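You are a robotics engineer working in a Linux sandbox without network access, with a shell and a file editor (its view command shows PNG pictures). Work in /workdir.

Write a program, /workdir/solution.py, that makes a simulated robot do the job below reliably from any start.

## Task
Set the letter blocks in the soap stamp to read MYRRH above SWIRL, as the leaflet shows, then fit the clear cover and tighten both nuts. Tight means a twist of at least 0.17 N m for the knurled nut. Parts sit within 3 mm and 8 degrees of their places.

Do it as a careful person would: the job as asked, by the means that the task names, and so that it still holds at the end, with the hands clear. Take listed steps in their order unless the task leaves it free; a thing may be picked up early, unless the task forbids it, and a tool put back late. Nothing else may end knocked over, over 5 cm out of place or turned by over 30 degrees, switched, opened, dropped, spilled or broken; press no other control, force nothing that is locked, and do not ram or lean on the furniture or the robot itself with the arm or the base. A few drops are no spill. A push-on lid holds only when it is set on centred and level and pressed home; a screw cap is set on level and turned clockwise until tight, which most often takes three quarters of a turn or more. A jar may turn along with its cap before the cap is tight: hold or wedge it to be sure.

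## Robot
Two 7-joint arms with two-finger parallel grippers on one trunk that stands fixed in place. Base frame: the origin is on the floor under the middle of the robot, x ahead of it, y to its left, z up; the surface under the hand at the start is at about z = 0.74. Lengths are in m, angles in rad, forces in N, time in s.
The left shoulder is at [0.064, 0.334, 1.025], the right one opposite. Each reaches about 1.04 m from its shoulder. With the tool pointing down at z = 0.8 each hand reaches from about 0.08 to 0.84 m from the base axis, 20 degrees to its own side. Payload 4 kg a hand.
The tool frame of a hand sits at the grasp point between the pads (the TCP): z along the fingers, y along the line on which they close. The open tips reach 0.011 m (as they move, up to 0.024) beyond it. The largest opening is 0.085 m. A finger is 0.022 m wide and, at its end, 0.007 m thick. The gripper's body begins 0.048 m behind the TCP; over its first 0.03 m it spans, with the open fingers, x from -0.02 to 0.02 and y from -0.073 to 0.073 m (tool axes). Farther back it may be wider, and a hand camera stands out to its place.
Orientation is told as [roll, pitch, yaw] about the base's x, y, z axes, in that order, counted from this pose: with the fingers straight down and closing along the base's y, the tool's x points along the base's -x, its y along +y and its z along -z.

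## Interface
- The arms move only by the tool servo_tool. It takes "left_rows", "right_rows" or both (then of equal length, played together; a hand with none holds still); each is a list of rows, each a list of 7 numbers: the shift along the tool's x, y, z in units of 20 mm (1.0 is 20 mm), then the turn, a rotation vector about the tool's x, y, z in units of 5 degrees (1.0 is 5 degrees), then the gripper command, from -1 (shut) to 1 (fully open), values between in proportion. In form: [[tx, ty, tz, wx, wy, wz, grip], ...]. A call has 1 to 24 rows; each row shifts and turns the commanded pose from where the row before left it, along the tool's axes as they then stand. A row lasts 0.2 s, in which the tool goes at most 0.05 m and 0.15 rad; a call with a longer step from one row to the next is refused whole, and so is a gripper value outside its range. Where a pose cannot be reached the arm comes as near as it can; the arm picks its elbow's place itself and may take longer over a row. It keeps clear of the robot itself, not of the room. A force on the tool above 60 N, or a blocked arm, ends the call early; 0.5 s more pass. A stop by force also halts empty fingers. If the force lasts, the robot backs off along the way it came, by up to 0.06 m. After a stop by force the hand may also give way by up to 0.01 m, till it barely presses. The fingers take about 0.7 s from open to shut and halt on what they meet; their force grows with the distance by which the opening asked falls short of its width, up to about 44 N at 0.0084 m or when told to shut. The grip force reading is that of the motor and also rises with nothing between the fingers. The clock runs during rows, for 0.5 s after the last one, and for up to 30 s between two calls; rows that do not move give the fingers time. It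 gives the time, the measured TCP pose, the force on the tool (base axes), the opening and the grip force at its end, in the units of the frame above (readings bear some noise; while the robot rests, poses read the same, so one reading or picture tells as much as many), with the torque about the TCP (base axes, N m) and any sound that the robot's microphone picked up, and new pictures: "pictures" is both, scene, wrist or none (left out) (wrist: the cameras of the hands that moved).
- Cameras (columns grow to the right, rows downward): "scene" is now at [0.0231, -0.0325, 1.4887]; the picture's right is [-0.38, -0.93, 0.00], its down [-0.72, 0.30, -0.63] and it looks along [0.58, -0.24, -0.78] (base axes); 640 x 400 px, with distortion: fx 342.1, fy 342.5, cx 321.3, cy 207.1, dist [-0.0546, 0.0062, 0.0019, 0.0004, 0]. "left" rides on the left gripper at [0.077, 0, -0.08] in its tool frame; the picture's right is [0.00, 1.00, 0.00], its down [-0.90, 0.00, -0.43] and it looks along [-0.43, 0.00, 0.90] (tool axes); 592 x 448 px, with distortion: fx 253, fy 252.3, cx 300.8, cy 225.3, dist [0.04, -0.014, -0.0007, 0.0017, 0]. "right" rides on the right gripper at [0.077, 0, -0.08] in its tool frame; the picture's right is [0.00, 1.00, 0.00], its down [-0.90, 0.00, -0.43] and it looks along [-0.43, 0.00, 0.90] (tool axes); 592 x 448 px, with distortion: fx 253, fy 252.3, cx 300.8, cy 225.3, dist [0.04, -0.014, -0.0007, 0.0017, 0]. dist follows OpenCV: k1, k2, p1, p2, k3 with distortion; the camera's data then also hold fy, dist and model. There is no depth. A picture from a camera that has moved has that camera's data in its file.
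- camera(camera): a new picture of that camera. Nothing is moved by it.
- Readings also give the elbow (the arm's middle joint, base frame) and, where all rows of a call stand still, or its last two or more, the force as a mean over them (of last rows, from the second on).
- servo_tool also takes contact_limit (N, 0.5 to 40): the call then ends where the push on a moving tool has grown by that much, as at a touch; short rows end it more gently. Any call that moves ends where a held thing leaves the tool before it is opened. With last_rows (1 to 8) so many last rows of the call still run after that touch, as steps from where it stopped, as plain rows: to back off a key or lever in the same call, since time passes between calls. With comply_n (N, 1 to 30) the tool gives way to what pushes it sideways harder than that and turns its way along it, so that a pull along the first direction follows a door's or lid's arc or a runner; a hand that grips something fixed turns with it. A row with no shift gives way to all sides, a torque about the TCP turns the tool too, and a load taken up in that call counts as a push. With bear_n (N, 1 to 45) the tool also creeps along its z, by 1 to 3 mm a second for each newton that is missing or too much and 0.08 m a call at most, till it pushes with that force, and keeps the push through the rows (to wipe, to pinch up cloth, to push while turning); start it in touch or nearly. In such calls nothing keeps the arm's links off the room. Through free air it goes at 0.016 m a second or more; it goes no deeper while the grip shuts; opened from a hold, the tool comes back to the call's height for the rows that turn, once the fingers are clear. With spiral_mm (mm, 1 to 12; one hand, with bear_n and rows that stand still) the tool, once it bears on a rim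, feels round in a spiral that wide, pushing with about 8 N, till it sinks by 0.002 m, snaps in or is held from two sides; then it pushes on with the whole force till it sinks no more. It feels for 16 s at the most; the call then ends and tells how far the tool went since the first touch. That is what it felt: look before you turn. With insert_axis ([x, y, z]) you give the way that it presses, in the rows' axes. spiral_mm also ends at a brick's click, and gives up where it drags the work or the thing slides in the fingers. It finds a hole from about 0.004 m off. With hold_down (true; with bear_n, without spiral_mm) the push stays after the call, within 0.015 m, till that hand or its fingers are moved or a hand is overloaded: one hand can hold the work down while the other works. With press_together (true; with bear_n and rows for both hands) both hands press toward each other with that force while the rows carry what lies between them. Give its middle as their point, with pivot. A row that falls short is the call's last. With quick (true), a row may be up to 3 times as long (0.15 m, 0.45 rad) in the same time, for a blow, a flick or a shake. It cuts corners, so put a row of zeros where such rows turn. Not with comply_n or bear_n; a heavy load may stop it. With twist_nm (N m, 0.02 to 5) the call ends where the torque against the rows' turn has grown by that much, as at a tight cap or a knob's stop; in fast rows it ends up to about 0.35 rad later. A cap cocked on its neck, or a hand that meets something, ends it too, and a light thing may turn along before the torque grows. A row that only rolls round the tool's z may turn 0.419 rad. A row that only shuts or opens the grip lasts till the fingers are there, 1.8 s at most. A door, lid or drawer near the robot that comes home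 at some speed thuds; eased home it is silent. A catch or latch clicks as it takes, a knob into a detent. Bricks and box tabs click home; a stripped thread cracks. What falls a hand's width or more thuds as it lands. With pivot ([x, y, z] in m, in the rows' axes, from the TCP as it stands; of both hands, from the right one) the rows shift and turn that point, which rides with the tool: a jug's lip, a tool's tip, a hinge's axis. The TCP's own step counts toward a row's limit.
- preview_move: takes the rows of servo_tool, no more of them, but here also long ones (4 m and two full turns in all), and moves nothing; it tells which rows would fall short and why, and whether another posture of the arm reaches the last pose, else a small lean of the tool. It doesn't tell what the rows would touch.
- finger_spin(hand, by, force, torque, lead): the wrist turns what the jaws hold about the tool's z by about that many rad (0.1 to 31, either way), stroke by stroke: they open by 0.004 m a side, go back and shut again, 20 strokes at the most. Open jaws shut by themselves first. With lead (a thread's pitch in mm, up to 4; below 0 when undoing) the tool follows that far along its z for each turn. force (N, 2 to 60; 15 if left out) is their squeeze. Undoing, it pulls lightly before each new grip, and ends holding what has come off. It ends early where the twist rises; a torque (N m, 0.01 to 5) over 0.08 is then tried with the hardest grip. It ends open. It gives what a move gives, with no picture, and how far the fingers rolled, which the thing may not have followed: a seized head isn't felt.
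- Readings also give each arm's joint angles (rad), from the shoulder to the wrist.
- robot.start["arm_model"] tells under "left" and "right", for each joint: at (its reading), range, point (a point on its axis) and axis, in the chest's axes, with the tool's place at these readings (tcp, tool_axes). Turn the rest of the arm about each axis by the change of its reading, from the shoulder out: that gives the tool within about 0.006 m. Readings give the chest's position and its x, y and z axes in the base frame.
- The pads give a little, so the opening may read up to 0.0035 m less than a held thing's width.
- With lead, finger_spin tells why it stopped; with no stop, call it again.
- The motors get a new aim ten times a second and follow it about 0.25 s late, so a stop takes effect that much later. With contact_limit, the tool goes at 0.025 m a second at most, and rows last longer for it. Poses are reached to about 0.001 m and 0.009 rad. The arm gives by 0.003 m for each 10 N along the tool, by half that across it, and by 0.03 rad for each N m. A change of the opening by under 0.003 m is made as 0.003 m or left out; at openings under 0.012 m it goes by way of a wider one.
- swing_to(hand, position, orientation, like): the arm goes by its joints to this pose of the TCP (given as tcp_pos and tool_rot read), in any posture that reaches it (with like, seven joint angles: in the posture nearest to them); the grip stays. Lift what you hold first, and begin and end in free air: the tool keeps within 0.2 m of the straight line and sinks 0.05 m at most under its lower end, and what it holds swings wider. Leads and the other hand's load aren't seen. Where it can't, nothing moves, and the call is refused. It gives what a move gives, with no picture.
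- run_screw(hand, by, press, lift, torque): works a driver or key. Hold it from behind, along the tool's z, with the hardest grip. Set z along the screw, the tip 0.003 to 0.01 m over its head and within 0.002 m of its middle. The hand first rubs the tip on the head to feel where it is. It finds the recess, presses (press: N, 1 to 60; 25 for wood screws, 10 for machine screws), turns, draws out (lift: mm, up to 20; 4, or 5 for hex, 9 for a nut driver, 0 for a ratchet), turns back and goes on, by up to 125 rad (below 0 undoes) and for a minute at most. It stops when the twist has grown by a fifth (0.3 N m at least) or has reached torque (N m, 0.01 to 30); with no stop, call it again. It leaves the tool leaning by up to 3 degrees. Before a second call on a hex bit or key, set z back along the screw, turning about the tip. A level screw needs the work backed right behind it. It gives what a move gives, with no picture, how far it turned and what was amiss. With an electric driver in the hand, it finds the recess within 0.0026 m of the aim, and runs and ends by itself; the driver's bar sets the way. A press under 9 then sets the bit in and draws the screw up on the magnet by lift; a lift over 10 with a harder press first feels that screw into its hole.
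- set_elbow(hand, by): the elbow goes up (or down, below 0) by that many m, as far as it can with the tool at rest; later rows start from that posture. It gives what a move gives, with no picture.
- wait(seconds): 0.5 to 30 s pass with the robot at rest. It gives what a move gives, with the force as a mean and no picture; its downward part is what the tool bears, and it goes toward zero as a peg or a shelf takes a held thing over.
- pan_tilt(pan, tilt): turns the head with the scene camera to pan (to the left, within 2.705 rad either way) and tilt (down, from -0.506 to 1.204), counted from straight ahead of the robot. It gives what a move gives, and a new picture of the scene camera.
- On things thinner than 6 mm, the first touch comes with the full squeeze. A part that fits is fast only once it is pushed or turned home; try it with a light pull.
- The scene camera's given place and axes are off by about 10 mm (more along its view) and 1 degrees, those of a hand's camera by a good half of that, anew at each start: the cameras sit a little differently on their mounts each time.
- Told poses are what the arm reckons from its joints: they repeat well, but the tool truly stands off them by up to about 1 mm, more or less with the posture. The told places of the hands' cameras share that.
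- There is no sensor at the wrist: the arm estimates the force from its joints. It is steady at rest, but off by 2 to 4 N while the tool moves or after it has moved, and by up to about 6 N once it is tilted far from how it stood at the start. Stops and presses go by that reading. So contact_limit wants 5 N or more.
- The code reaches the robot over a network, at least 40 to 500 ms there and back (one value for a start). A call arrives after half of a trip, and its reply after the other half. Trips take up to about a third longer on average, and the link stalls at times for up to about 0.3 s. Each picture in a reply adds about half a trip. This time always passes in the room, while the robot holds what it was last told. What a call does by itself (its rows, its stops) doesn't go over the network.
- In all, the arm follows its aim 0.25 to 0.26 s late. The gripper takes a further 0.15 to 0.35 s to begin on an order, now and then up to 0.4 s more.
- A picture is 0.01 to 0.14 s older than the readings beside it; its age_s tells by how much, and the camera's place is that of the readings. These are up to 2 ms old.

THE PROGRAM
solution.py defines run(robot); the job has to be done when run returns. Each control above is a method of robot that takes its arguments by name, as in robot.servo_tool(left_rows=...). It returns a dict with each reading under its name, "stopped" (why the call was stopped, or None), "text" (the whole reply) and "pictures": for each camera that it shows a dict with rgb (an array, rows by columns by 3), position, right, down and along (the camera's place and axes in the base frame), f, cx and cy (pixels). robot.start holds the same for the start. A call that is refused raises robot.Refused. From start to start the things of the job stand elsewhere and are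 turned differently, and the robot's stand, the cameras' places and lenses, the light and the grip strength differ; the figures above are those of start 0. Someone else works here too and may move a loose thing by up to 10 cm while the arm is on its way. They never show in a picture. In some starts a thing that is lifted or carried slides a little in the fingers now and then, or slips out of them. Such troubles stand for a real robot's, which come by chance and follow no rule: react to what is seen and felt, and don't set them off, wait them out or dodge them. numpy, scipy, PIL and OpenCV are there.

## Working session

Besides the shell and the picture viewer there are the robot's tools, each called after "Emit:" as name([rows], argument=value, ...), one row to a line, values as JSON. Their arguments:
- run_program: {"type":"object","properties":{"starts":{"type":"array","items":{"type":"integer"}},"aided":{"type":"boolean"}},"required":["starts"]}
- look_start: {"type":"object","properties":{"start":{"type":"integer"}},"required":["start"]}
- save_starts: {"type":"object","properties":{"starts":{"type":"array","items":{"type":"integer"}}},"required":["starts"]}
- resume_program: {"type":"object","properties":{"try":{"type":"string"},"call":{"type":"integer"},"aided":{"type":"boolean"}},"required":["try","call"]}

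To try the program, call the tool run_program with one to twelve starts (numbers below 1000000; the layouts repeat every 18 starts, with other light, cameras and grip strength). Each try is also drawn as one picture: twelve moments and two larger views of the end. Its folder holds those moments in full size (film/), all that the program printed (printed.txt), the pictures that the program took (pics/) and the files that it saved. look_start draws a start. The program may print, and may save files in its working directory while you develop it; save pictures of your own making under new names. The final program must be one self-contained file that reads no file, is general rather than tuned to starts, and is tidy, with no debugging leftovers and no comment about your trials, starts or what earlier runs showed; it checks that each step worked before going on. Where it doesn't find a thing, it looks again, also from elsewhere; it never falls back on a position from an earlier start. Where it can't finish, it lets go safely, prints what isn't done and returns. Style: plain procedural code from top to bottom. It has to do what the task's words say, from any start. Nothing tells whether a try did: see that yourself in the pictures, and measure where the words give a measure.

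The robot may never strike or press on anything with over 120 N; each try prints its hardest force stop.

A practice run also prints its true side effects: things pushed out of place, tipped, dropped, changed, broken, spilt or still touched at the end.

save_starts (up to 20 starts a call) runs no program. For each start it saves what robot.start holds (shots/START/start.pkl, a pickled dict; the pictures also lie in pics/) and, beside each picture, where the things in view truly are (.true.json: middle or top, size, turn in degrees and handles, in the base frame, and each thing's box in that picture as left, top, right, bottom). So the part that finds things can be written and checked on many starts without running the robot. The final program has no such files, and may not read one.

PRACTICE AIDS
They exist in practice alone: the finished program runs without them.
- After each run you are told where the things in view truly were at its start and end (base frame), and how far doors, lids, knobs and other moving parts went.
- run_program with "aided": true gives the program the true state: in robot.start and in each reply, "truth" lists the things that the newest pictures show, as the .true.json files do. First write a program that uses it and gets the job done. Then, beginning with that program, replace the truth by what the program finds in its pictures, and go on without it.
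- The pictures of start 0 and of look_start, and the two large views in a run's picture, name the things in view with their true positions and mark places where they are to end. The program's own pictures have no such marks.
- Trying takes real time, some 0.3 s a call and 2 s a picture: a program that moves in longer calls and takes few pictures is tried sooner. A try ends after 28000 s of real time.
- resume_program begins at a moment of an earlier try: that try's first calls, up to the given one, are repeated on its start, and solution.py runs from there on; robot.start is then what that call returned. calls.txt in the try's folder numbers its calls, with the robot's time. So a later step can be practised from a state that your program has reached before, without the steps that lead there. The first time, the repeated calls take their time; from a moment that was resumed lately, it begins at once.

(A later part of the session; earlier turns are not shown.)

View /workdir/runs/002_start4/pics/000_right.png

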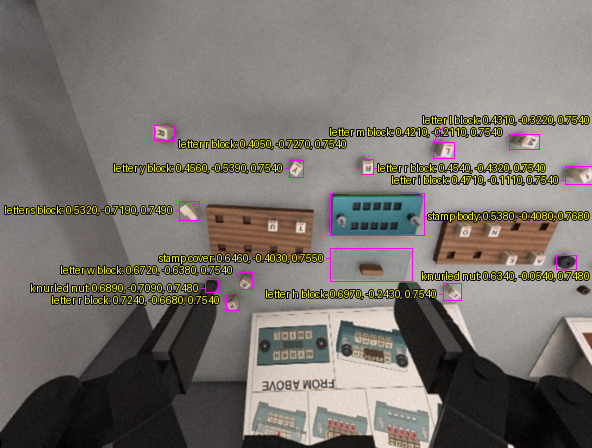

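```bash
cd /workdir && cat > dev/base.py <<'E'
import numpy as np, cv2, pickle, math, time
from scipy.spatial.transform import Rotation as Rot
R0 = np.diag([-1.0, 1.0, -1.0])
class S: pass
st = S()
def upd(r):
    st.last = r
    if r.get('truth') is not None: st.truth = r['truth']
    return r
def pose(hand):
    r = st.last
    return np.array(r[hand + '_tcp_pos']), Rot.from_euler('xyz', r[hand + '_tool_rot']).as_matrix() @ R0
def down(yaw, pitch=0.0, roll=0.0):
    return Rot.from_euler('xyz', [roll, pitch, yaw]).as_matrix() @ R0
def gcmd(w): return float(np.clip(2 * w / 0.085 - 1, -1, 1))
def rows_to(p0, Ra, p1, Rb, g, step=0.045, turn=0.14, nmin=1):
    rv = Rot.from_matrix(Ra.T @ Rb).as_rotvec()
    n = max(nmin, int(math.ceil(np.linalg.norm(p1 - p0) / step)), int(math.ceil(np.linalg.norm(rv) / turn)))
    rows = []; R = Ra
    for i in range(n):
        rows.append([*(R.T @ (p1 - p0) / n / 0.02), *(np.degrees(rv / n) / 5), g])
        R = R @ Rot.from_rotvec(rv / n).as_matrix()
    return [[float(v) for v in r] for r in rows]
def move(robot, hand, p, R=None, w=None, step=0.045, **kw):
    p0, Ra = pose(hand)
    if R is None: R = Ra
    if w is not None: st.g[hand] = gcmd(w)
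    rows = rows_to(p0, Ra, np.array(p, float), R, st.g[hand], step=step)
    while rows:
        r = upd(robot.servo_tool(**{hand + '_rows': rows[:24]}, **kw)); rows = rows[24:]
        if r['stopped']: print('STOP', r['stopped']); break
    return r
def init(robot):
    upd(robot.start); st.g = {'left': 1.0, 'right': 1.0}; st.n = 0
def snap(robot, cam, tag=''):
    r = robot.camera(camera=cam)
    if r.get('truth') is not None: st.truth = r['truth']
    pic = r['pictures'][cam]
    st.n += 1
    return pic
def show(hand, tag=''):
    r = st.last
    print(tag, 't', r['clock'], 'p', r[hand+'_tcp_pos'], 'rot', r[hand+'_tool_rot'], 'F', r[hand+'_wrist_force'], 'T', r[hand+'_torque'], 'w', r[hand+'_width'], 'gf', r[hand+'_grasp_force'], 'q', r[hand+'_joint angles'], 'stop', r['stopped'])
E
cat > dev/e1.py <<'E'
def cam_at(robot, hand, campos, look_pitch, yaw):
    # camera at campos, tool pitched
    R = down(yaw, look_pitch)
    p = np.array(campos) - R @ np.array([0.077, 0, -0.08])
    move(robot, hand, p, R); show(hand)
    return snap(robot, hand)
def run(robot):
    init(robot)
    print(robot.start.keys()); print(robot.start['truth'])
    move(robot, 'left', [0.38, 0.3, 1.05])
    r = robot.camera(camera='scene'); print(r.keys(), r['text'])
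    cam_at(robot, 'right', [0.66, -0.33, 1.0], -0.6, 0)
    cam_at(robot, 'right', [0.72, -0.43, 0.93], -0.75, 0)
    cam_at(robot, 'right', [0.72, -0.33, 0.93], -0.75, 0)
    cam_at(robot, 'right', [0.72, -0.23, 0.93], -0.75, 0)
    cam_at(robot, 'right', [0.72, -0.43, 0.99], -0.75, 0)
    cam_at(robot, 'right', [0.72, -0.33, 0.99], -0.75, 0)
    cam_at(robot, 'right', [0.72, -0.23, 0.99], -0.75, 0)
    move(robot, 'right', [0.5, -0.26, 0.9], down(0))
    move(robot, 'right', [0.5, -0.262, 0.83], down(0)); snap(robot, 'right'); show('right')
    move(robot, 'right', [0.52, -0.262, 0.83], down(1.2)); snap(robot, 'right'); show('right')
    move(robot, 'right', [0.63, -0.302, 0.80], down(0)); snap(robot, 'right'); show('right')
    move(robot, 'right', [0.49, -0.355, 0.81], down(0));
    move(robot, 'right', [0.49, -0.375, 0.775], down(0)); snap(robot, 'right'); show('right')
    move(robot, 'right', [0.49, -0.375, 0.83], down(0));
    move(robot, 'right', [0.37, -0.43, 0.83], down(0));
    move(robot, 'right', [0.37, -0.43, 0.78], down(0)); snap(robot, 'right'); show('right')
    move(robot, 'right', [0.37, -0.43, 0.9], down(0));
    cam_at(robot, 'right', [0.36, -0.262, 0.85], -0.7, 0)
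E
cat dev/base.py dev/e1.py > solution.py
```

```text
(no output)
```

Emit:
run_program(starts=[0], aided=true)

```text
start 0: the program ran to its end; ended at 53 s after 33 calls; force stops 0; side effects: none; picture: runs/003_start0/film.png
truly, at the start (base frame, m): stamp body middle [0.488, -0.262, 0.768], turned -21.0 degrees; letter m block middle [0.68, -0.194, 0.754], turned 168.0 degrees; letter y block middle [0.734, -0.374, 0.754], turned 18.0 degrees; letter r block middle [0.744, -0.455, 0.754], turned 25.0 degrees; letter r block middle [0.702, -0.648, 0.754], turned 122.0 degrees; letter h block middle [0.417, -0.171, 0.754], turned -96.0 degrees; letter s block middle [0.355, -0.43, 0.754], turned -54.0 degrees; letter w block middle [0.708, -0.564, 0.754], turned 44.0 degrees; letter i block middle [0.688, -0.151, 0.754], turned -100.0 degrees; letter r block middle [0.485, -0.545, 0.754], turned -85.0 degrees; letter l block middle [0.722, -0.199, 0.754], turned -143.0 degrees; stamp cover middle [0.618, -0.302, 0.755], turned -91.0 degrees; knurled nut middle [0.737, -0.125, 0.748], turned 18.0 degrees; knurled nut middle [0.476, -0.355, 0.748], turned -34.0 degrees; letter t block middle [0.56, -0.436, 0.759], turned -90.0 degrees; letter u block middle [0.56, -0.482, 0.759], turned -90.0 degrees
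truly, at the end (base frame, m): stamp body middle [0.481, -0.262, 0.768], turned -23.0 degrees; letter m block middle [0.68, -0.194, 0.754], turned 168.0 degrees; letter y block middle [0.734, -0.374, 0.754], turned 18.0 degrees; letter r block middle [0.744, -0.455, 0.754], turned 25.0 degrees; letter r block middle [0.702, -0.648, 0.754], turned 122.0 degrees; letter h block middle [0.417, -0.171, 0.754], turned -96.0 degrees; letter s block middle [0.355, -0.43, 0.754], turned -54.0 degrees; letter w block middle [0.708, -0.564, 0.754], turned 44.0 degrees; letter i block middle [0.688, -0.151, 0.754], turned -100.0 degrees; letter l block middle [0.722, -0.199, 0.754], turned -143.0 degrees; stamp cover middle [0.618, -0.302, 0.755], turned -91.0 degrees; knurled nut middle [0.737, -0.125, 0.748], turned 18.0 degrees; knurled nut middle [0.476, -0.355, 0.748], turned -34.0 degrees; letter o block middle [0.56, -0.164, 0.759], turned -90.0 degrees; letter n block middle [0.56, -0.118, 0.759], turned -90.0 degrees; letter t block middle [0.56, -0.436, 0.759], turned -90.0 degrees
, 0.018, 0.029], 'yaw': -90.0, 'tilt': 0, 'foot_top_z': [0.745, 0.774]}]
dict_keys(['stopped', 'text', 'taken', 'truth', 'pictures']) taken
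 t 6.2 p [0.7683, -0.3296, 0.9772] rot [0.002, -0.597, 0.0] F [0.3, -1.3, -1.2] T [0.01, 0.11, 0.08] w 0.0853 gf 0.1 q [0.374, 0.695, 0.677, 1.388, -0.752, 0.668, -2.608] stop None
 t 8.6 p [0.8312, -0.4308, 0.9244] rot [-0.006, -0.745, 0.002] F [1.6, -1.1, -1.6] T [0.14, 0.13, -0.05] w 0.0853 gf 0.1 q [0.028, 0.82, 0.387, 1.333, -1.009, 0.435, -2.194] stop None
 t 10.9 p [0.8315, -0.3305, 0.925] rot [0.0, -0.759, -0.004] F [1.0, -2.2, -0.7] T [0.1, 0.1, 0.13] w 0.0853 gf 0.1 q [0.255, 0.812, 0.471, 1.389, -0.991, 0.353, -2.361] stop None
 t 13.9 p [0.8298, -0.2298, 0.9238] rot [0.002, -0.745, 0.002] F [1.2, -1.7, -0.7] T [0.19, 0.16, 0.08] w 0.0853 gf 0.1 q [0.513, 0.866, 0.653, 1.347, -0.927, 0.4, -2.628] stop None
 t 17.4 p [0.8317, -0.4287, 0.9837] rot [0.005, -0.756, -0.002] F [-0.4, -1.3, -0.8] T [0.05, -0.07, 0.01] w 0.0853 gf 0.0 q [0.091, 0.766, 0.52, 1.276, -0.965, 0.571, -2.3] stop None
 t 20.4 p [0.83, -0.3307, 0.9836] rot [-0.005, -0.754, 0.006] F [1.2, -1.7, -1.5] T [0.13, 0.01, 0.05] w 0.0853 gf 0.0 q [0.323, 0.761, 0.616, 1.321, -0.897, 0.513, -2.494] stop None
 t 22.8 p [0.831, -0.2296, 0.9838] rot [0.0, -0.745, 0.002] F [0.4, -1.5, -1.9] T [0.04, -0.13, 0.16] w 0.0853 gf 0.1 q [0.55, 0.815, 0.754, 1.271, -0.824, 0.543, -2.752] stop None
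 t 28.4 p [0.5, -0.2625, 0.8295] rot [-0.002, 0.0, -0.002] F [1.2, 0.4, -0.4] T [-0.15, 0.2, -0.1] w 0.0853 gf 0.1 q [0.66, 0.7, 0.782, 1.838, -0.632, 0.873, -2.712] stop None
 t 31.8 p [0.5209, -0.2607, 0.831] rot [-0.002, -0.003, 1.198] F [0.1, 0.7, 1.4] T [-0.2, 0.13, -0.08] w 0.0853 gf 0.0 q [0.45, 0.654, 0.464, 1.759, -0.384, 0.817, -1.747] stop None
 t 35.3 p [0.6292, -0.3023, 0.799] rot [0.005, 0.005, -0.003] F [0.4, -0.4, 0.7] T [-0.11, 0.21, -0.13] w 0.0853 gf 0.1 q [0.419, 0.958, 0.731, 1.372, -0.675, 1.075, -2.719] stop None
 t 39.1 p [0.4903, -0.3749, 0.775] rot [0.0, 0.005, 0.0] F [0.6, 1.1, -0.6] T [-0.25, 0.11, -0.05] w 0.0853 gf 0.1 q [0.351, 0.775, 0.691, 1.911, -0.73, 0.73, -2.37] stop None
 t 44.1 p [0.3708, -0.4303, 0.78] rot [-0.003, 0.007, 0.002] F [1.2, 0.9, 1.1] T [-0.16, 0.2, -0.03] w 0.0853 gf 0.1 q [0.155, 0.613, 0.637, 2.257, -0.77, 0.504, -2.044] stop None
 t 52.5 p [0.4675, -0.2695, 0.8426] rot [0.002, -0.655, -0.003] F [1.7, -0.7, -0.2] T [0.0, 0.22, 0.03] w 0.0853 gf 0.1 q [-0.572, 1.169, -1.496, 2.529, -1.136, -1.473, -2.058] stop None
```

```bash
cd /workdir && ls runs/003_start0 runs/003_start0/pics && cat runs/003_start0/calls.txt | cut -c1-200 | head -20; cat > dev/mont.py <<'E'
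import sys
from PIL import Image
out=sys.argv[1]; cols=int(sys.argv[2]); sc=float(sys.argv[3]); fs=sys.argv[4:]
ims=[Image.open(f).convert('RGB') for f in fs]
ims=[im.resize((int(im.width*sc),int(im.height*sc)),Image.LANCZOS) for im in ims]
w=max(i.width for i in ims);h=max(i.height for i in ims)
W=Image.new('RGB',(w*cols,h*((len(ims)+cols-1)//cols)))
for i,im in enumerate(ims): W.paste(im,((i%cols)*w,(i//cols)*h))
W.save(out)
E
```

```text
runs/003_start0:
calls.txt
film
film.png
pics
printed.txt
solution.py

runs/003_start0/pics:
000_left.json
000_left.png
000_right.json
000_right.png
000_scene.json
000_scene.png
002_scene.json
002_scene.png
004_right.json
004_right.png
007_right.json
007_right.png
009_right.json
009_right.png
012_right.json
012_right.png
014_right.json
014_right.png
017_right.json
017_right.png
019_right.json
019_right.png
023_right.json
023_right.png
025_right.json
025_right.png
028_right.json
028_right.png
032_right.json
032_right.png
037_right.json
037_right.png
041_right.json
041_right.png
1 2.5 s servo_tool
2 3.0 s camera
3 6.2 s servo_tool
4 6.7 s camera
5 8.6 s servo_tool
6 9.1 s camera
7 10.9 s servo_tool
8 11.4 s camera
9 13.9 s servo_tool
10 14.4 s camera
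11 17.4 s servo_tool
12 17.8 s camera
13 20.4 s servo_tool
14 20.9 s camera
15 22.8 s servo_tool
16 23.3 s camera
17 26.9 s servo_tool
18 28.4 s servo_tool
19 28.8 s camera
20 31.8 s servo_tool
```

```bash
cd /workdir && P=runs/003_start0/pics; python3 dev/mont.py dev/m.png 3 1 $P/004_right.png $P/007_right.png $P/009_right.png $P/012_right.png $P/014_right.png $P/017_right.png; python3 dev/mont.py dev/m2.png 3 1 $P/023_right.png $P/025_right.png $P/028_right.png $P/032_right.png $P/037_right.png $P/041_right.png
```

```text
(no output)
```

View /workdir/dev/m.png

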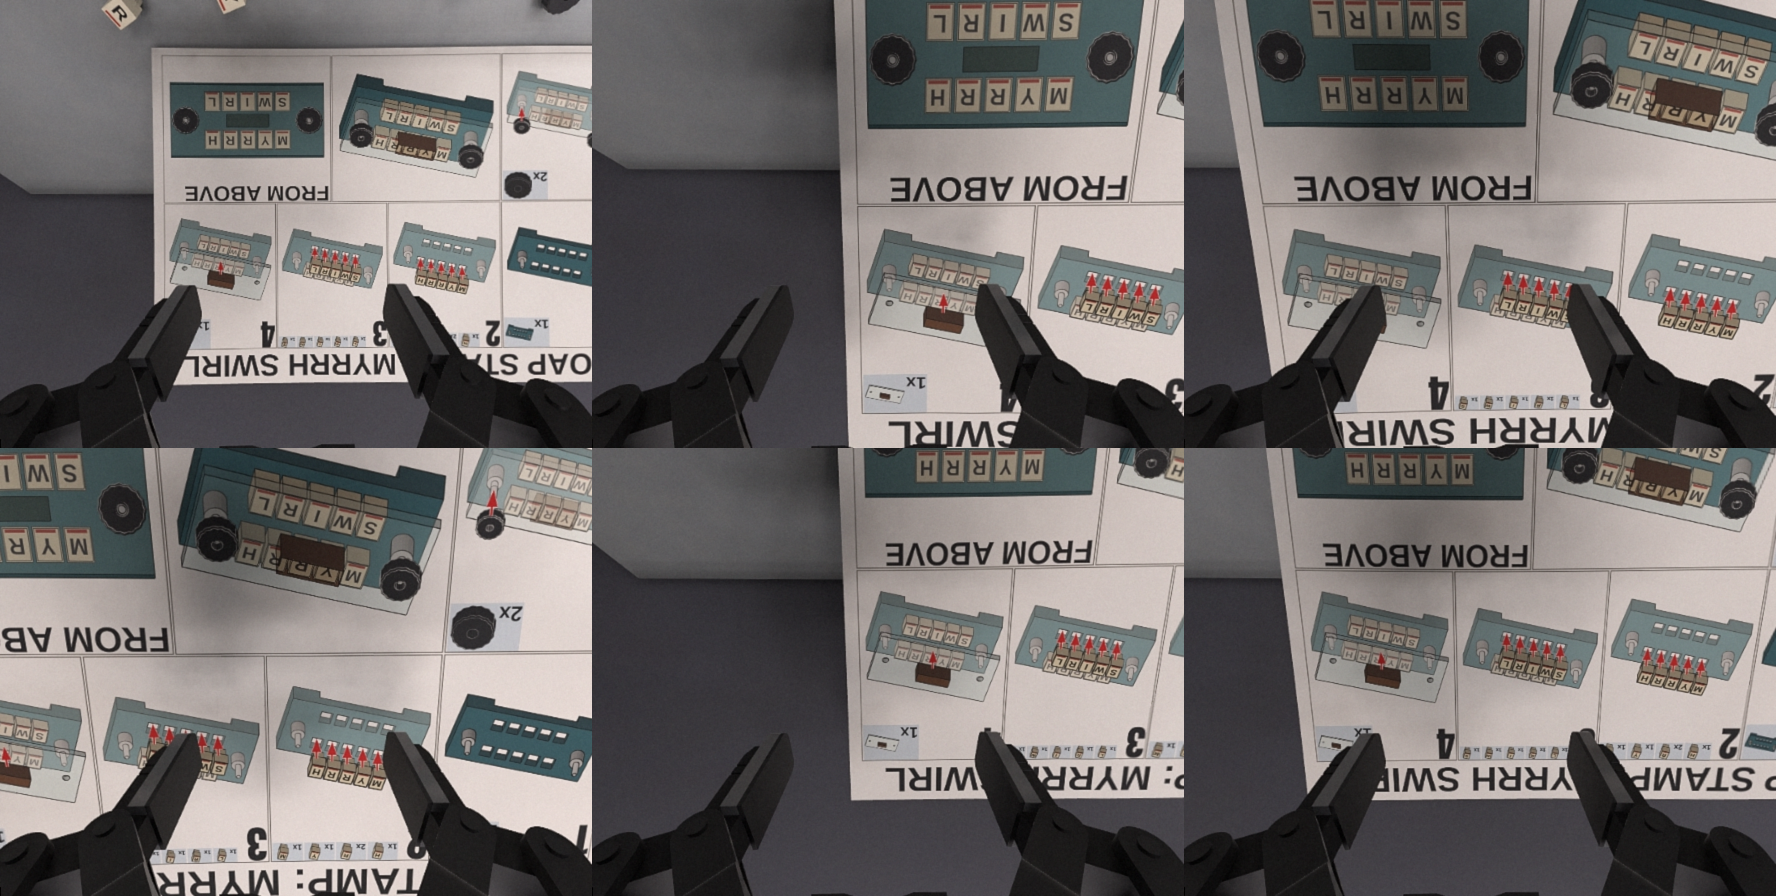

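View /workdir/dev/m2.png

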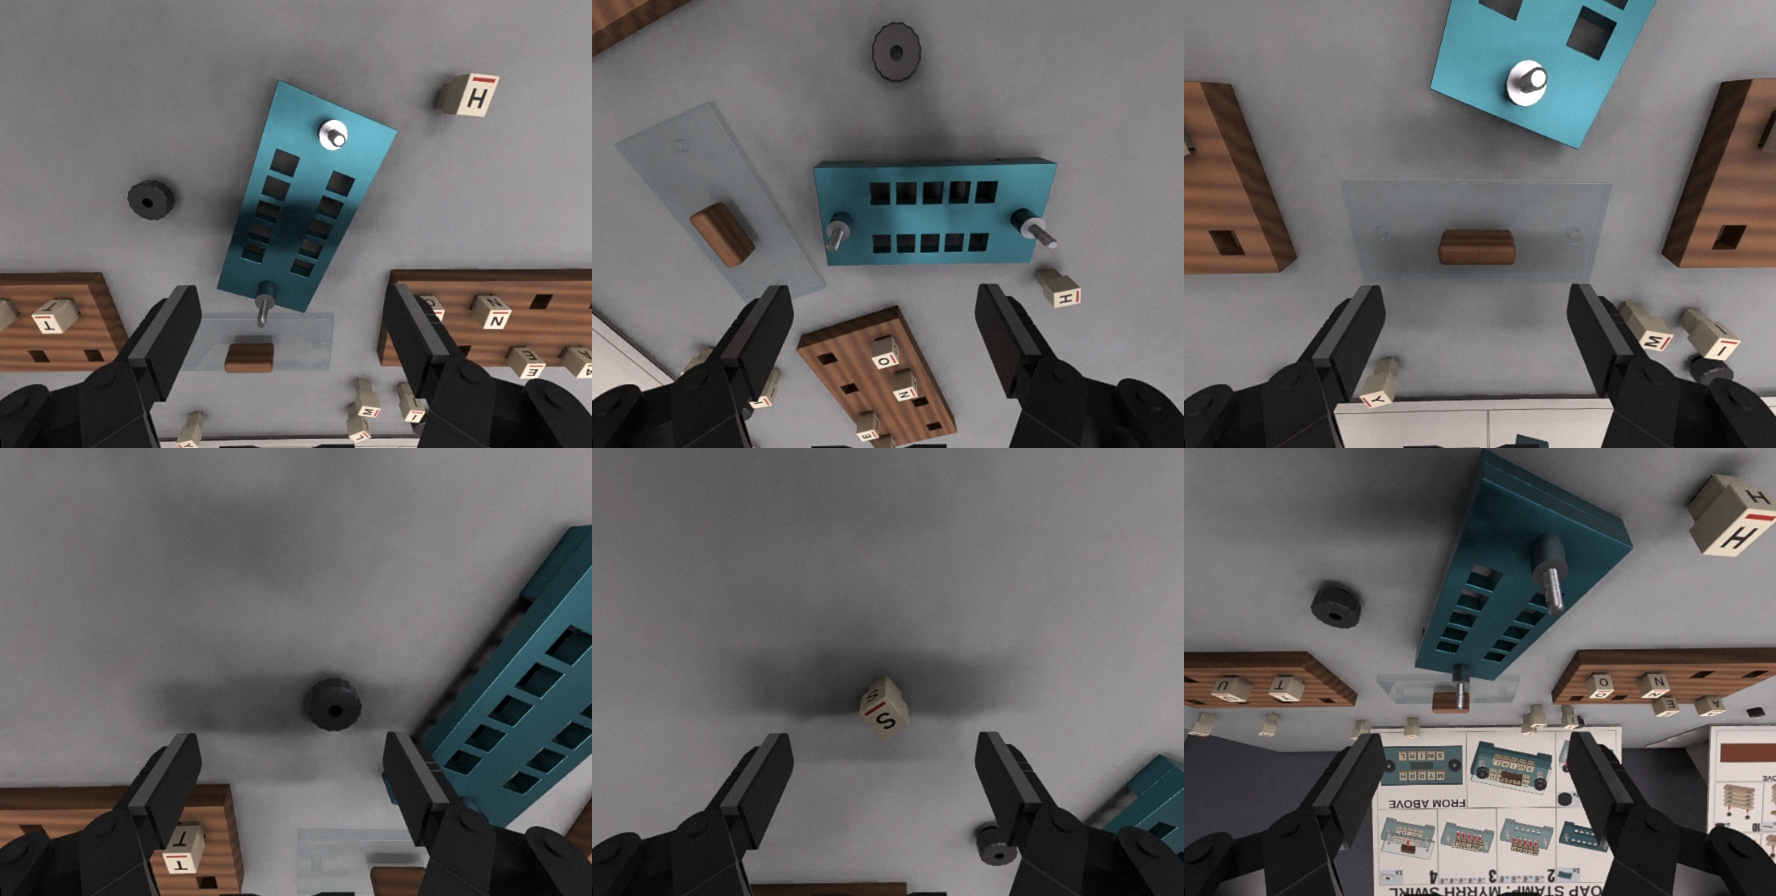

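```bash
cd /workdir && cat > dev/vis.py <<'E'
import numpy as np, cv2, json
from PIL import Image
def load(f):
    j=json.load(open(f[:-4]+'.json')); 
    p={k:(np.array(v,float) if isinstance(v,list) else v) for k,v in j.items()}
    p['rgb']=np.array(Image.open(f).convert('RGB')); return p
def project(pic,P):
    P=np.asarray(P,float); d=P-pic['position']
    z=d@pic['along']; x=(d@pic['right'])/z; y=(d@pic['down'])/z
    k1,k2,p1,p2,k3=pic['dist']; r2=x*x+y*y; k=1+k1*r2+k2*r2*r2+k3*r2**3
    xd=x*k+2*p1*x*y+p2*(r2+2*x*x); yd=y*k+p1*(r2+2*y*y)+2*p2*x*y
    return np.stack([pic['f']*xd+pic['cx'],pic['fy']*yd+pic['cy']],-1)
def ray(pic,uv):
    uv=np.asarray(uv,float).reshape(-1,1,2)
    K=np.array([[pic['f'],0,pic['cx']],[0,pic['fy'],pic['cy']],[0,0,1]])
    n=cv2.undistortPoints(uv,K,pic['dist']).reshape(-1,2)
    return n[:,:1]*pic['right']+n[:,1:]*pic['down']+pic['along']
def onplane(pic,uv,z):
    d=ray(pic,uv); return pic['position']+d*((z-pic['position'][2])/d[:,2])[:,None]
def rect(pic,c,z,yaw,hw,hh,res):
    # image x along yaw dir, image up = yaw+90
    ex=np.array([np.cos(yaw),np.sin(yaw),0]); ey=np.array([-np.sin(yaw),np.cos(yaw),0])
    xs=np.arange(-hw,hw+1e-9,res); ys=np.arange(hh,-hh-1e-9,-res)
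    P=np.array([c[0],c[1],z])+xs[None,:,None]*ex+ys[:,None,None]*ey
    uv=project(pic,P).astype(np.float32)
    return cv2.remap(pic['rgb'],uv[...,0],uv[...,1],cv2.INTER_CUBIC)
def crop(f,x0,y0,x1,y1,s,rot=False):
    im=Image.open(f).convert('RGB').crop((x0,y0,x1,y1)); im=im.resize((im.width*s,im.height*s),Image.BICUBIC)
    return im.rotate(180) if rot else im
def grid(ims,cols,out):
    ims=[Image.fromarray(i) if isinstance(i,np.ndarray) else i for i in ims]
    w=max(i.width for i in ims);h=max(i.height for i in ims)
    W=Image.new('RGB',(w*cols,h*((len(ims)+cols-1)//cols)))
    for i,im in enumerate(ims): W.paste(im,((i%cols)*w,(i//cols)*h))
    W.save(out)
E
cd dev; python3 -c "
from vis import *
P='../runs/003_start0/pics/'
grid([crop(P+'012_right.png',160,0,480,200,3,True),crop(P+'007_right.png',260,0,580,200,3,True),crop(P+'012_right.png',272,180,592,380,3,True),crop(P+'009_right.png',80,200,400,400,3,True)],2,'m.png')
grid([crop(P+'041_right.png',392,0,592,170,4),crop(P+'025_right.png',210,140,500,320,3),crop(P+'037_right.png',240,210,340,310,7),crop(P+'032_right.png',280,210,380,310,7)],2,'m2.png')
"
```

```text
(no output)
```

View /workdir/dev/m.png

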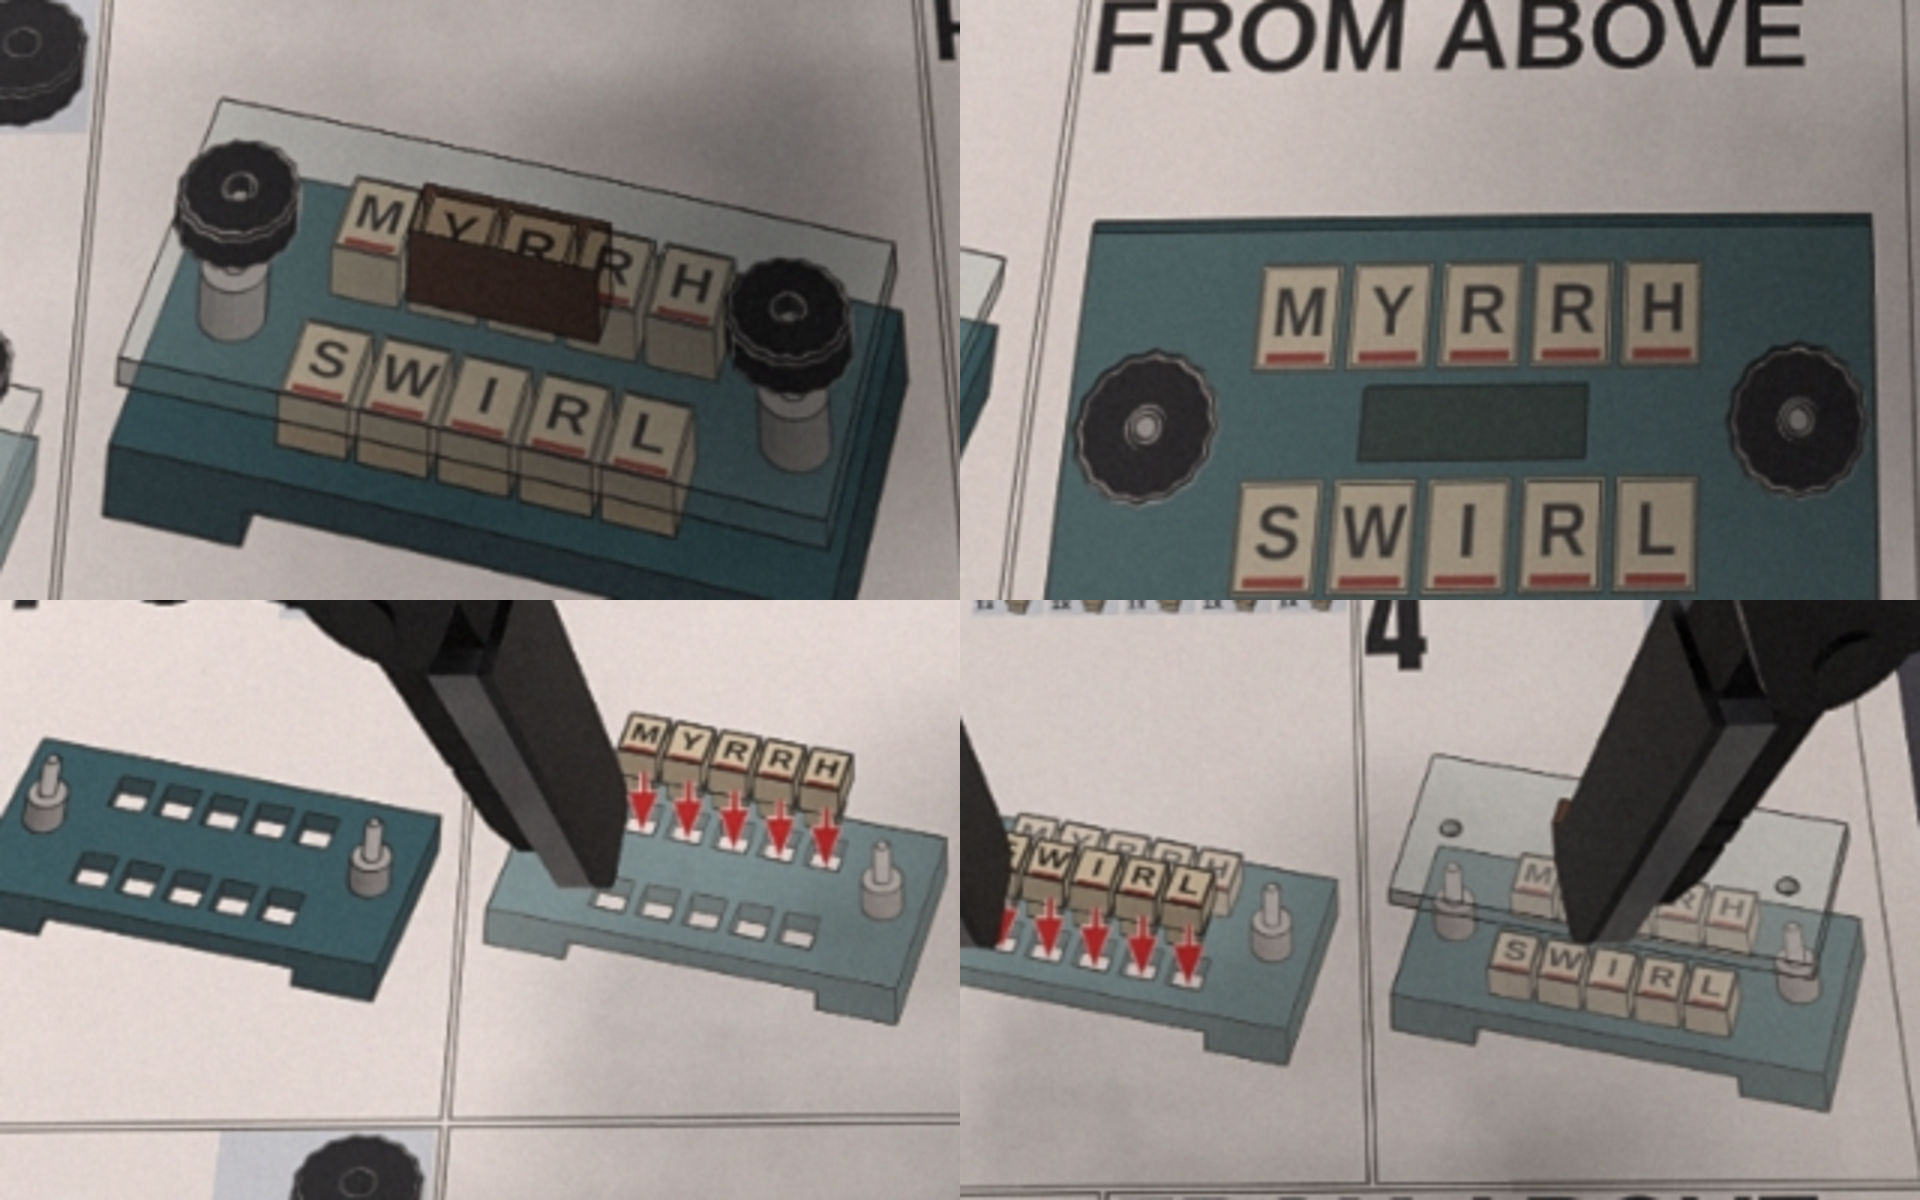

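View /workdir/dev/m2.png

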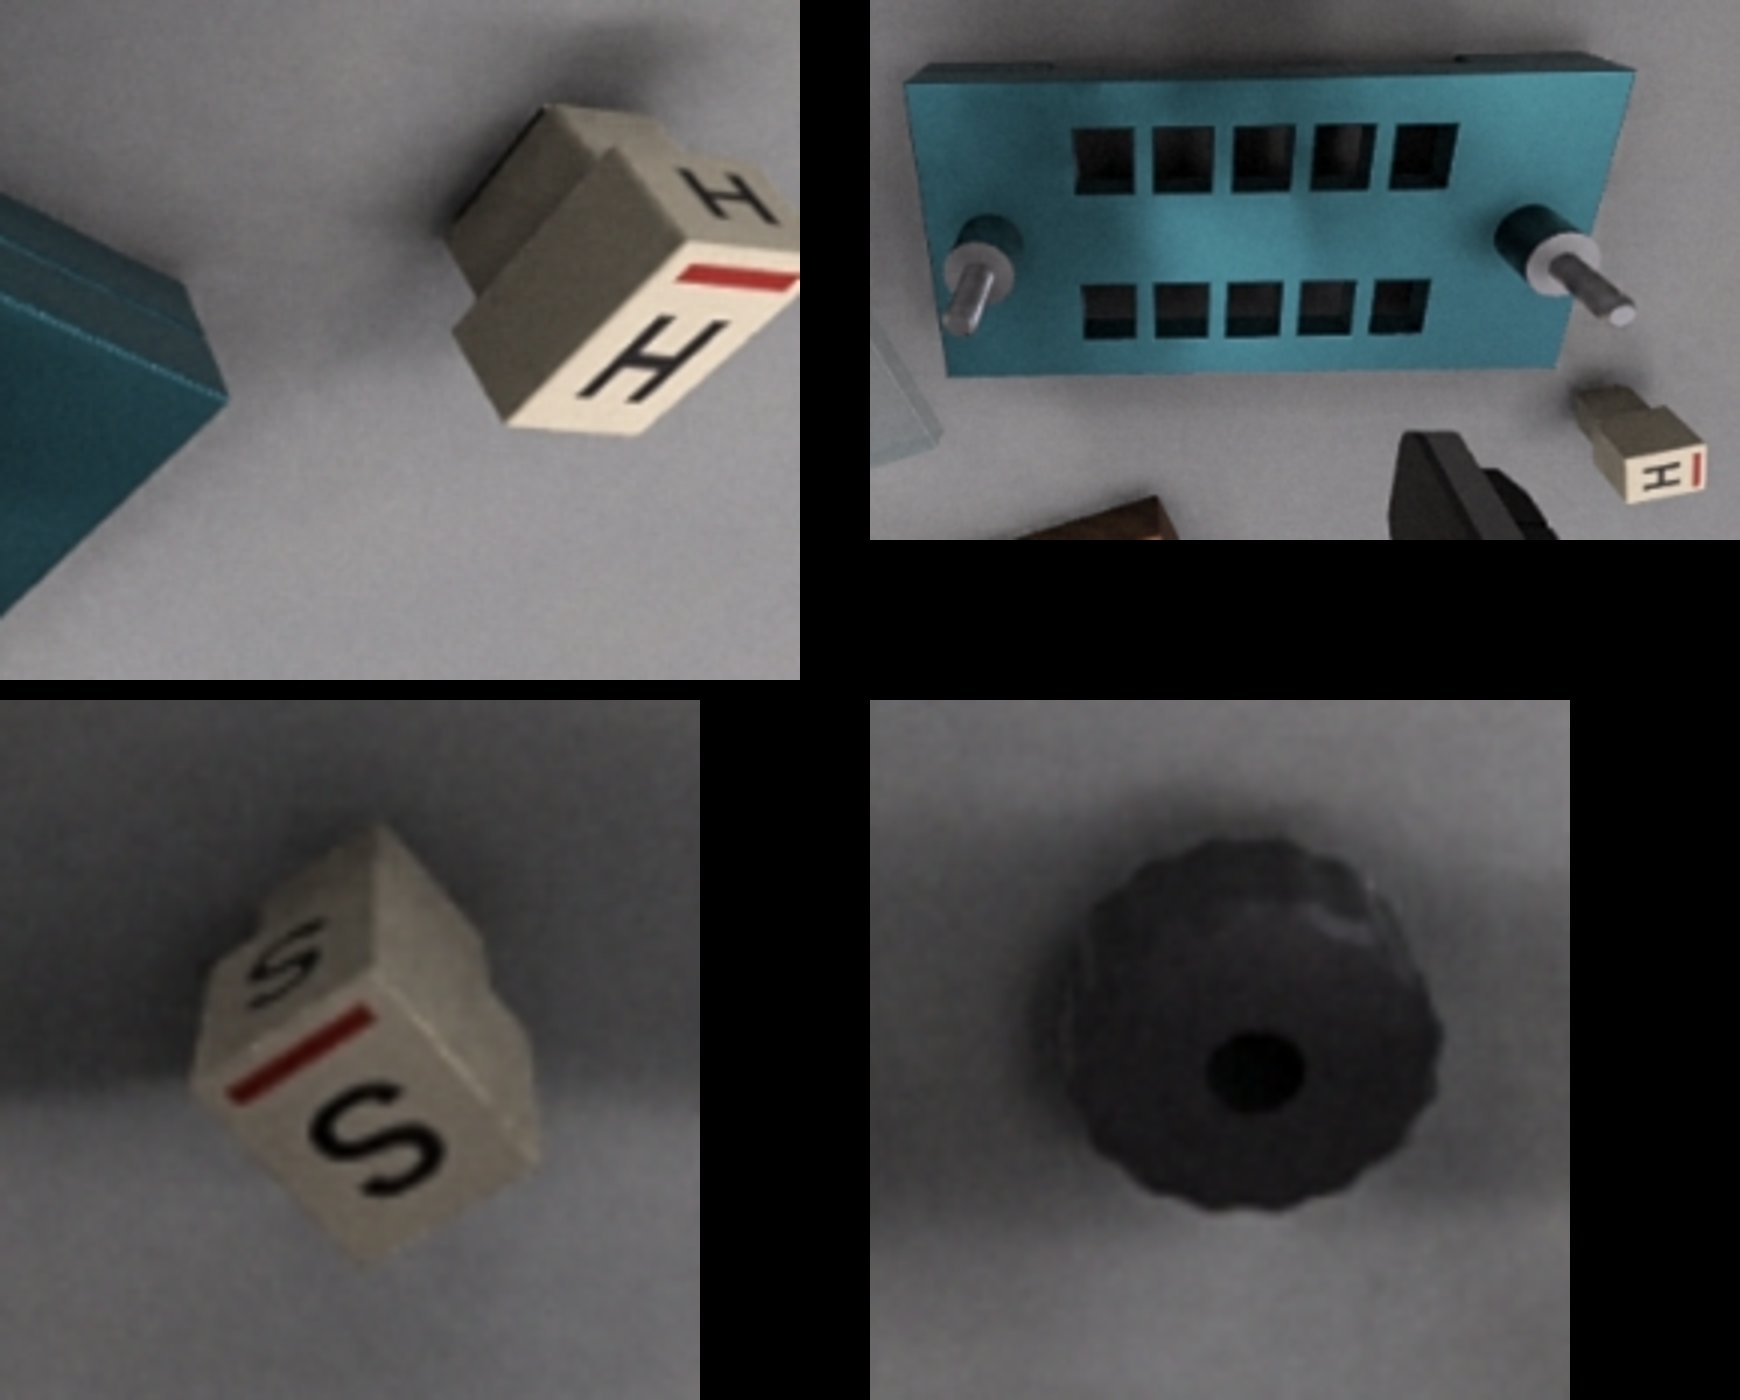

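```bash
cd /workdir && cat > dev/e2.py <<'E'
def look_at(robot, hand, tgt, dist, yaw, pitch, off=0.0):
    R = down(yaw, pitch)
    along = R @ np.array([-0.43, 0, 0.903]); dn = R @ np.array([-0.903, 0, -0.43])
    d = along*np.cos(off) - dn*np.sin(off)
    p = np.array(tgt) - d*dist - R @ np.array([0.077, 0, -0.08])
    assert p[2] > 0.77, p
    move(robot, hand, p, R); show(hand)
    return snap(robot, hand)
def run(robot):
    init(robot)
    move(robot, 'left', [0.38, 0.3, 1.05])
    b = [0.488, -0.262, 0.757]
    for yaw, pitch, dist in [(0,0,0.2),(0,0.43,0.17),(1.2,0,0.17),(1.2,0.43,0.17),(1.2,-0.35,0.19),(2.77,0,0.2),(2.77,0.43,0.17),(4.35,0,0.17),(4.35,-0.35,0.19),(4.35,0.43,0.17)]:
        look_at(robot, 'right', b, dist, yaw, pitch, 0.15)
    move(robot, 'right', [0.5,-0.3,0.9], down(3.0))
    move(robot, 'right', [0.5,-0.3,0.9], down(1.5))
    move(robot, 'right', [0.5,-0.3,0.85], down(0.5)); show('right')
    print(st.last['text'])
    # small steps
    for ax in range(3):
        for s in [0.0,0.3,0.3,0.3,0.3,-0.3,-0.3,-0.3,-0.3,1,-1,3,-3]:
            row=[0.0]*6+[1.0]; row[ax]=s/20
            p0,Ra=pose('right')
            upd(robot.servo_tool(right_rows=[row]))
            p1,Rb=pose('right')
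            print(ax,s,np.round(Ra.T@(p1-p0)*1000,2),np.round(np.degrees(Rot.from_matrix(Ra.T@Rb).as_rotvec()),2),st.last['right_wrist_force'],st.last['clock'])
    for s in [0.3,0.3,0.3,-0.3,-0.3,-0.3,1,-1]:
        row=[0.0]*6+[1.0]; row[5]=s/5
        p0,Ra=pose('right')
        upd(robot.servo_tool(right_rows=[row]))
        p1,Rb=pose('right')
        print('yaw',s,np.round(Ra.T@(p1-p0)*1000,2),np.round(np.degrees(Rot.from_matrix(Ra.T@Rb).as_rotvec()),2))
    for g in [0.5,0,-0.3,-0.5,-0.6,-1,-0.3]:
        upd(robot.servo_tool(right_rows=[[0,0,0,0,0,0,g]])); show('right',g)
        if g in (0,-0.5,-1): snap(robot,'right')
    r=robot.preview_move(right_rows=[[-25,0,0,0,0,0,1]]); print(r)
    r=robot.preview_move(right_rows=[[0,0,0,0,0,20,1]]); print(r)
    move(robot, 'right', [0.4,-0.3,1.0], down(0.0))
    r=robot.pan_tilt(pan=-0.9,tilt=0.5); r=robot.pan_tilt(pan=0.0,tilt=0.5); r=robot.pan_tilt(pan=-1.5,tilt=0.6); r=robot.pan_tilt(pan=0.9,tilt=0.5)
E
cat dev/base.py dev/e2.py > solution.py
```

```text
(no output)
```

Emit:
run_program(starts=[0])

```text
start 0: the program ran to its end; ended at 126 s after 88 calls; force stops 0; side effects: none; picture: runs/004_start0/film.png
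truly, at the start (base frame, m): stamp body middle [0.488, -0.262, 0.768], turned -21.0 degrees; letter m block middle [0.68, -0.194, 0.754], turned 168.0 degrees; letter y block middle [0.734, -0.374, 0.754], turned 18.0 degrees; letter r block middle [0.744, -0.455, 0.754], turned 25.0 degrees; letter r block middle [0.702, -0.648, 0.754], turned 122.0 degrees; letter h block middle [0.417, -0.171, 0.754], turned -96.0 degrees; letter s block middle [0.355, -0.43, 0.754], turned -54.0 degrees; letter w block middle [0.708, -0.564, 0.754], turned 44.0 degrees; letter i block middle [0.688, -0.151, 0.754], turned -100.0 degrees; letter r block middle [0.485, -0.545, 0.754], turned -85.0 degrees; letter l block middle [0.722, -0.199, 0.754], turned -143.0 degrees; stamp cover middle [0.618, -0.302, 0.755], turned -91.0 degrees; knurled nut middle [0.737, -0.125, 0.748], turned 18.0 degrees; knurled nut middle [0.476, -0.355, 0.748], turned -34.0 degrees; letter t block middle [0.56, -0.436, 0.759], turned -90.0 degrees; letter u block middle [0.56, -0.482, 0.759], turned -90.0 degrees
truly, at the end (base frame, m): stamp body middle [0.488, -0.262, 0.768], turned -21.0 degrees; letter m block middle [0.68, -0.194, 0.754], turned 168.0 degrees; letter y block middle [0.734, -0.374, 0.754], turned 18.0 degrees; letter r block middle [0.744, -0.455, 0.754], turned 25.0 degrees; letter r block middle [0.702, -0.648, 0.754], turned 122.0 degrees; letter h block middle [0.417, -0.171, 0.754], turned -96.0 degrees; letter s block middle [0.355, -0.43, 0.754], turned -54.0 degrees; letter w block middle [0.708, -0.564, 0.754], turned 44.0 degrees; letter i block middle [0.688, -0.151, 0.754], turned -100.0 degrees; letter r block middle [0.485, -0.545, 0.754], turned -85.0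 degrees; letter l block middle [0.722, -0.199, 0.754], turned -143.0 degrees; stamp cover middle [0.618, -0.302, 0.755], turned -91.0 degrees; knurled nut middle [0.737, -0.125, 0.748], turned 18.0 degrees; knurled nut middle [0.476, -0.355, 0.748], turned -34.0 degrees; letter o block middle [0.56, -0.164, 0.759], turned -90.0 degrees; letter t block middle [0.56, -0.436, 0.759], turned -90.0 degrees
 2.3 ] [-0.11  0.   -0.  ] [0.2, 0.6, -0.4] 87.8
2 -3 [-0.14  0.26 -3.2 ] [0. 0. 0.] [1.2, 0.4, -0.1] 89.0
yaw 0.3 [-0.22 -0.01 -0.2 ] [0.11 0.   0.46]
yaw 0.3 [ 0.05 -0.09  0.  ] [0. 0. 0.]
yaw 0.3 [0. 0. 0.] [-0.    0.    0.46]
yaw -0.3 [0. 0. 0.] [0. 0. 0.]
yaw -0.3 [0. 0. 0.] [-0.06 -0.   -0.46]
yaw -0.3 [0. 0. 0.] [0. 0. 0.]
yaw 1 [-0.05  0.09 -0.  ] [0.06 0.   0.52]
yaw -1 [ 0.04  0.14 -0.  ] [-0.11 -0.   -0.92]
0.5 t 99.9 p [0.4999, -0.3001, 0.8501] rot [-0.002, 0.002, 0.501] F [1.0, 0.7, -0.1] T [-0.15, 0.24, -0.11] w 0.0643 gf 0.0 q [0.183, 0.552, 0.171, 1.815, -0.124, 0.785, -2.592] stop None
0 t 101.7 p [0.4999, -0.3001, 0.8501] rot [-0.002, 0.002, 0.501] F [1.0, 0.7, -0.1] T [-0.15, 0.24, -0.11] w 0.0423 gf 0.1 q [0.183, 0.552, 0.171, 1.817, -0.124, 0.785, -2.592] stop None
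-0.3 t 103.9 p [0.5, -0.3002, 0.8501] rot [-0.002, 0.002, 0.501] F [1.0, 0.6, -0.1] T [-0.15, 0.24, -0.11] w 0.0304 gf 0.0 q [0.183, 0.552, 0.171, 1.815, -0.124, 0.785, -2.592] stop None
-0.5 t 105.5 p [0.4999, -0.3002, 0.8501] rot [-0.002, 0.002, 0.501] F [1.0, 0.6, -0.1] T [-0.15, 0.24, -0.11] w 0.0212 gf 0.0 q [0.183, 0.552, 0.171, 1.817, -0.124, 0.785, -2.592] stop None
-0.6 t 107.8 p [0.5, -0.3001, 0.8501] rot [-0.002, 0.002, 0.501] F [0.9, 0.6, 0.0] T [-0.15, 0.24, -0.12] w 0.0172 gf 0.0 q [0.183, 0.552, 0.171, 1.815, -0.124, 0.785, -2.592] stop None
-1 t 109.3 p [0.5, -0.3001, 0.8501] rot [-0.002, 0.002, 0.501] F [0.8, 0.8, 0.0] T [-0.16, 0.22, -0.12] w 0.0 gf 33.4 q [0.183, 0.552, 0.171, 1.815, -0.124, 0.785, -2.592] stop None
-0.3 t 111.6 p [0.4999, -0.3001, 0.8501] rot [-0.002, 0.002, 0.501] F [0.8, 0.7, -0.1] T [-0.16, 0.23, -0.11] w 0.03 gf 0.0 q [0.183, 0.552, 0.171, 1.817, -0.124, 0.785, -2.592] stop None
{'stopped': None, 'text': 'right hand would fall short: row 1 (row 1: joint 4 at its end (1 is at the shoulder); short by 0.2 m and 0.0 rad; no clear posture reaches the last pose from here)', 'right hand would fall short': 'row 1 (row 1: joint 4 at its end (1 is at the shoulder); short by 0.2 m and 0.0 rad; no clear posture reaches the last pose from here)', 'pictures': {}}
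{'stopped': None, 'text': 'right hand would fall short: row 1 (row 1: joint 6, 7 at its end (1 is at the shoulder); short by 0.001 m and 0.209 rad; another posture of the arm reaches the last pose)', 'right hand would fall short': 'row 1 (row 1: joint 6, 7 at its end (1 is at the shoulder); short by 0.001 m and 0.209 rad; another posture of the arm reaches the last pose)', 'pictures': {}}
```

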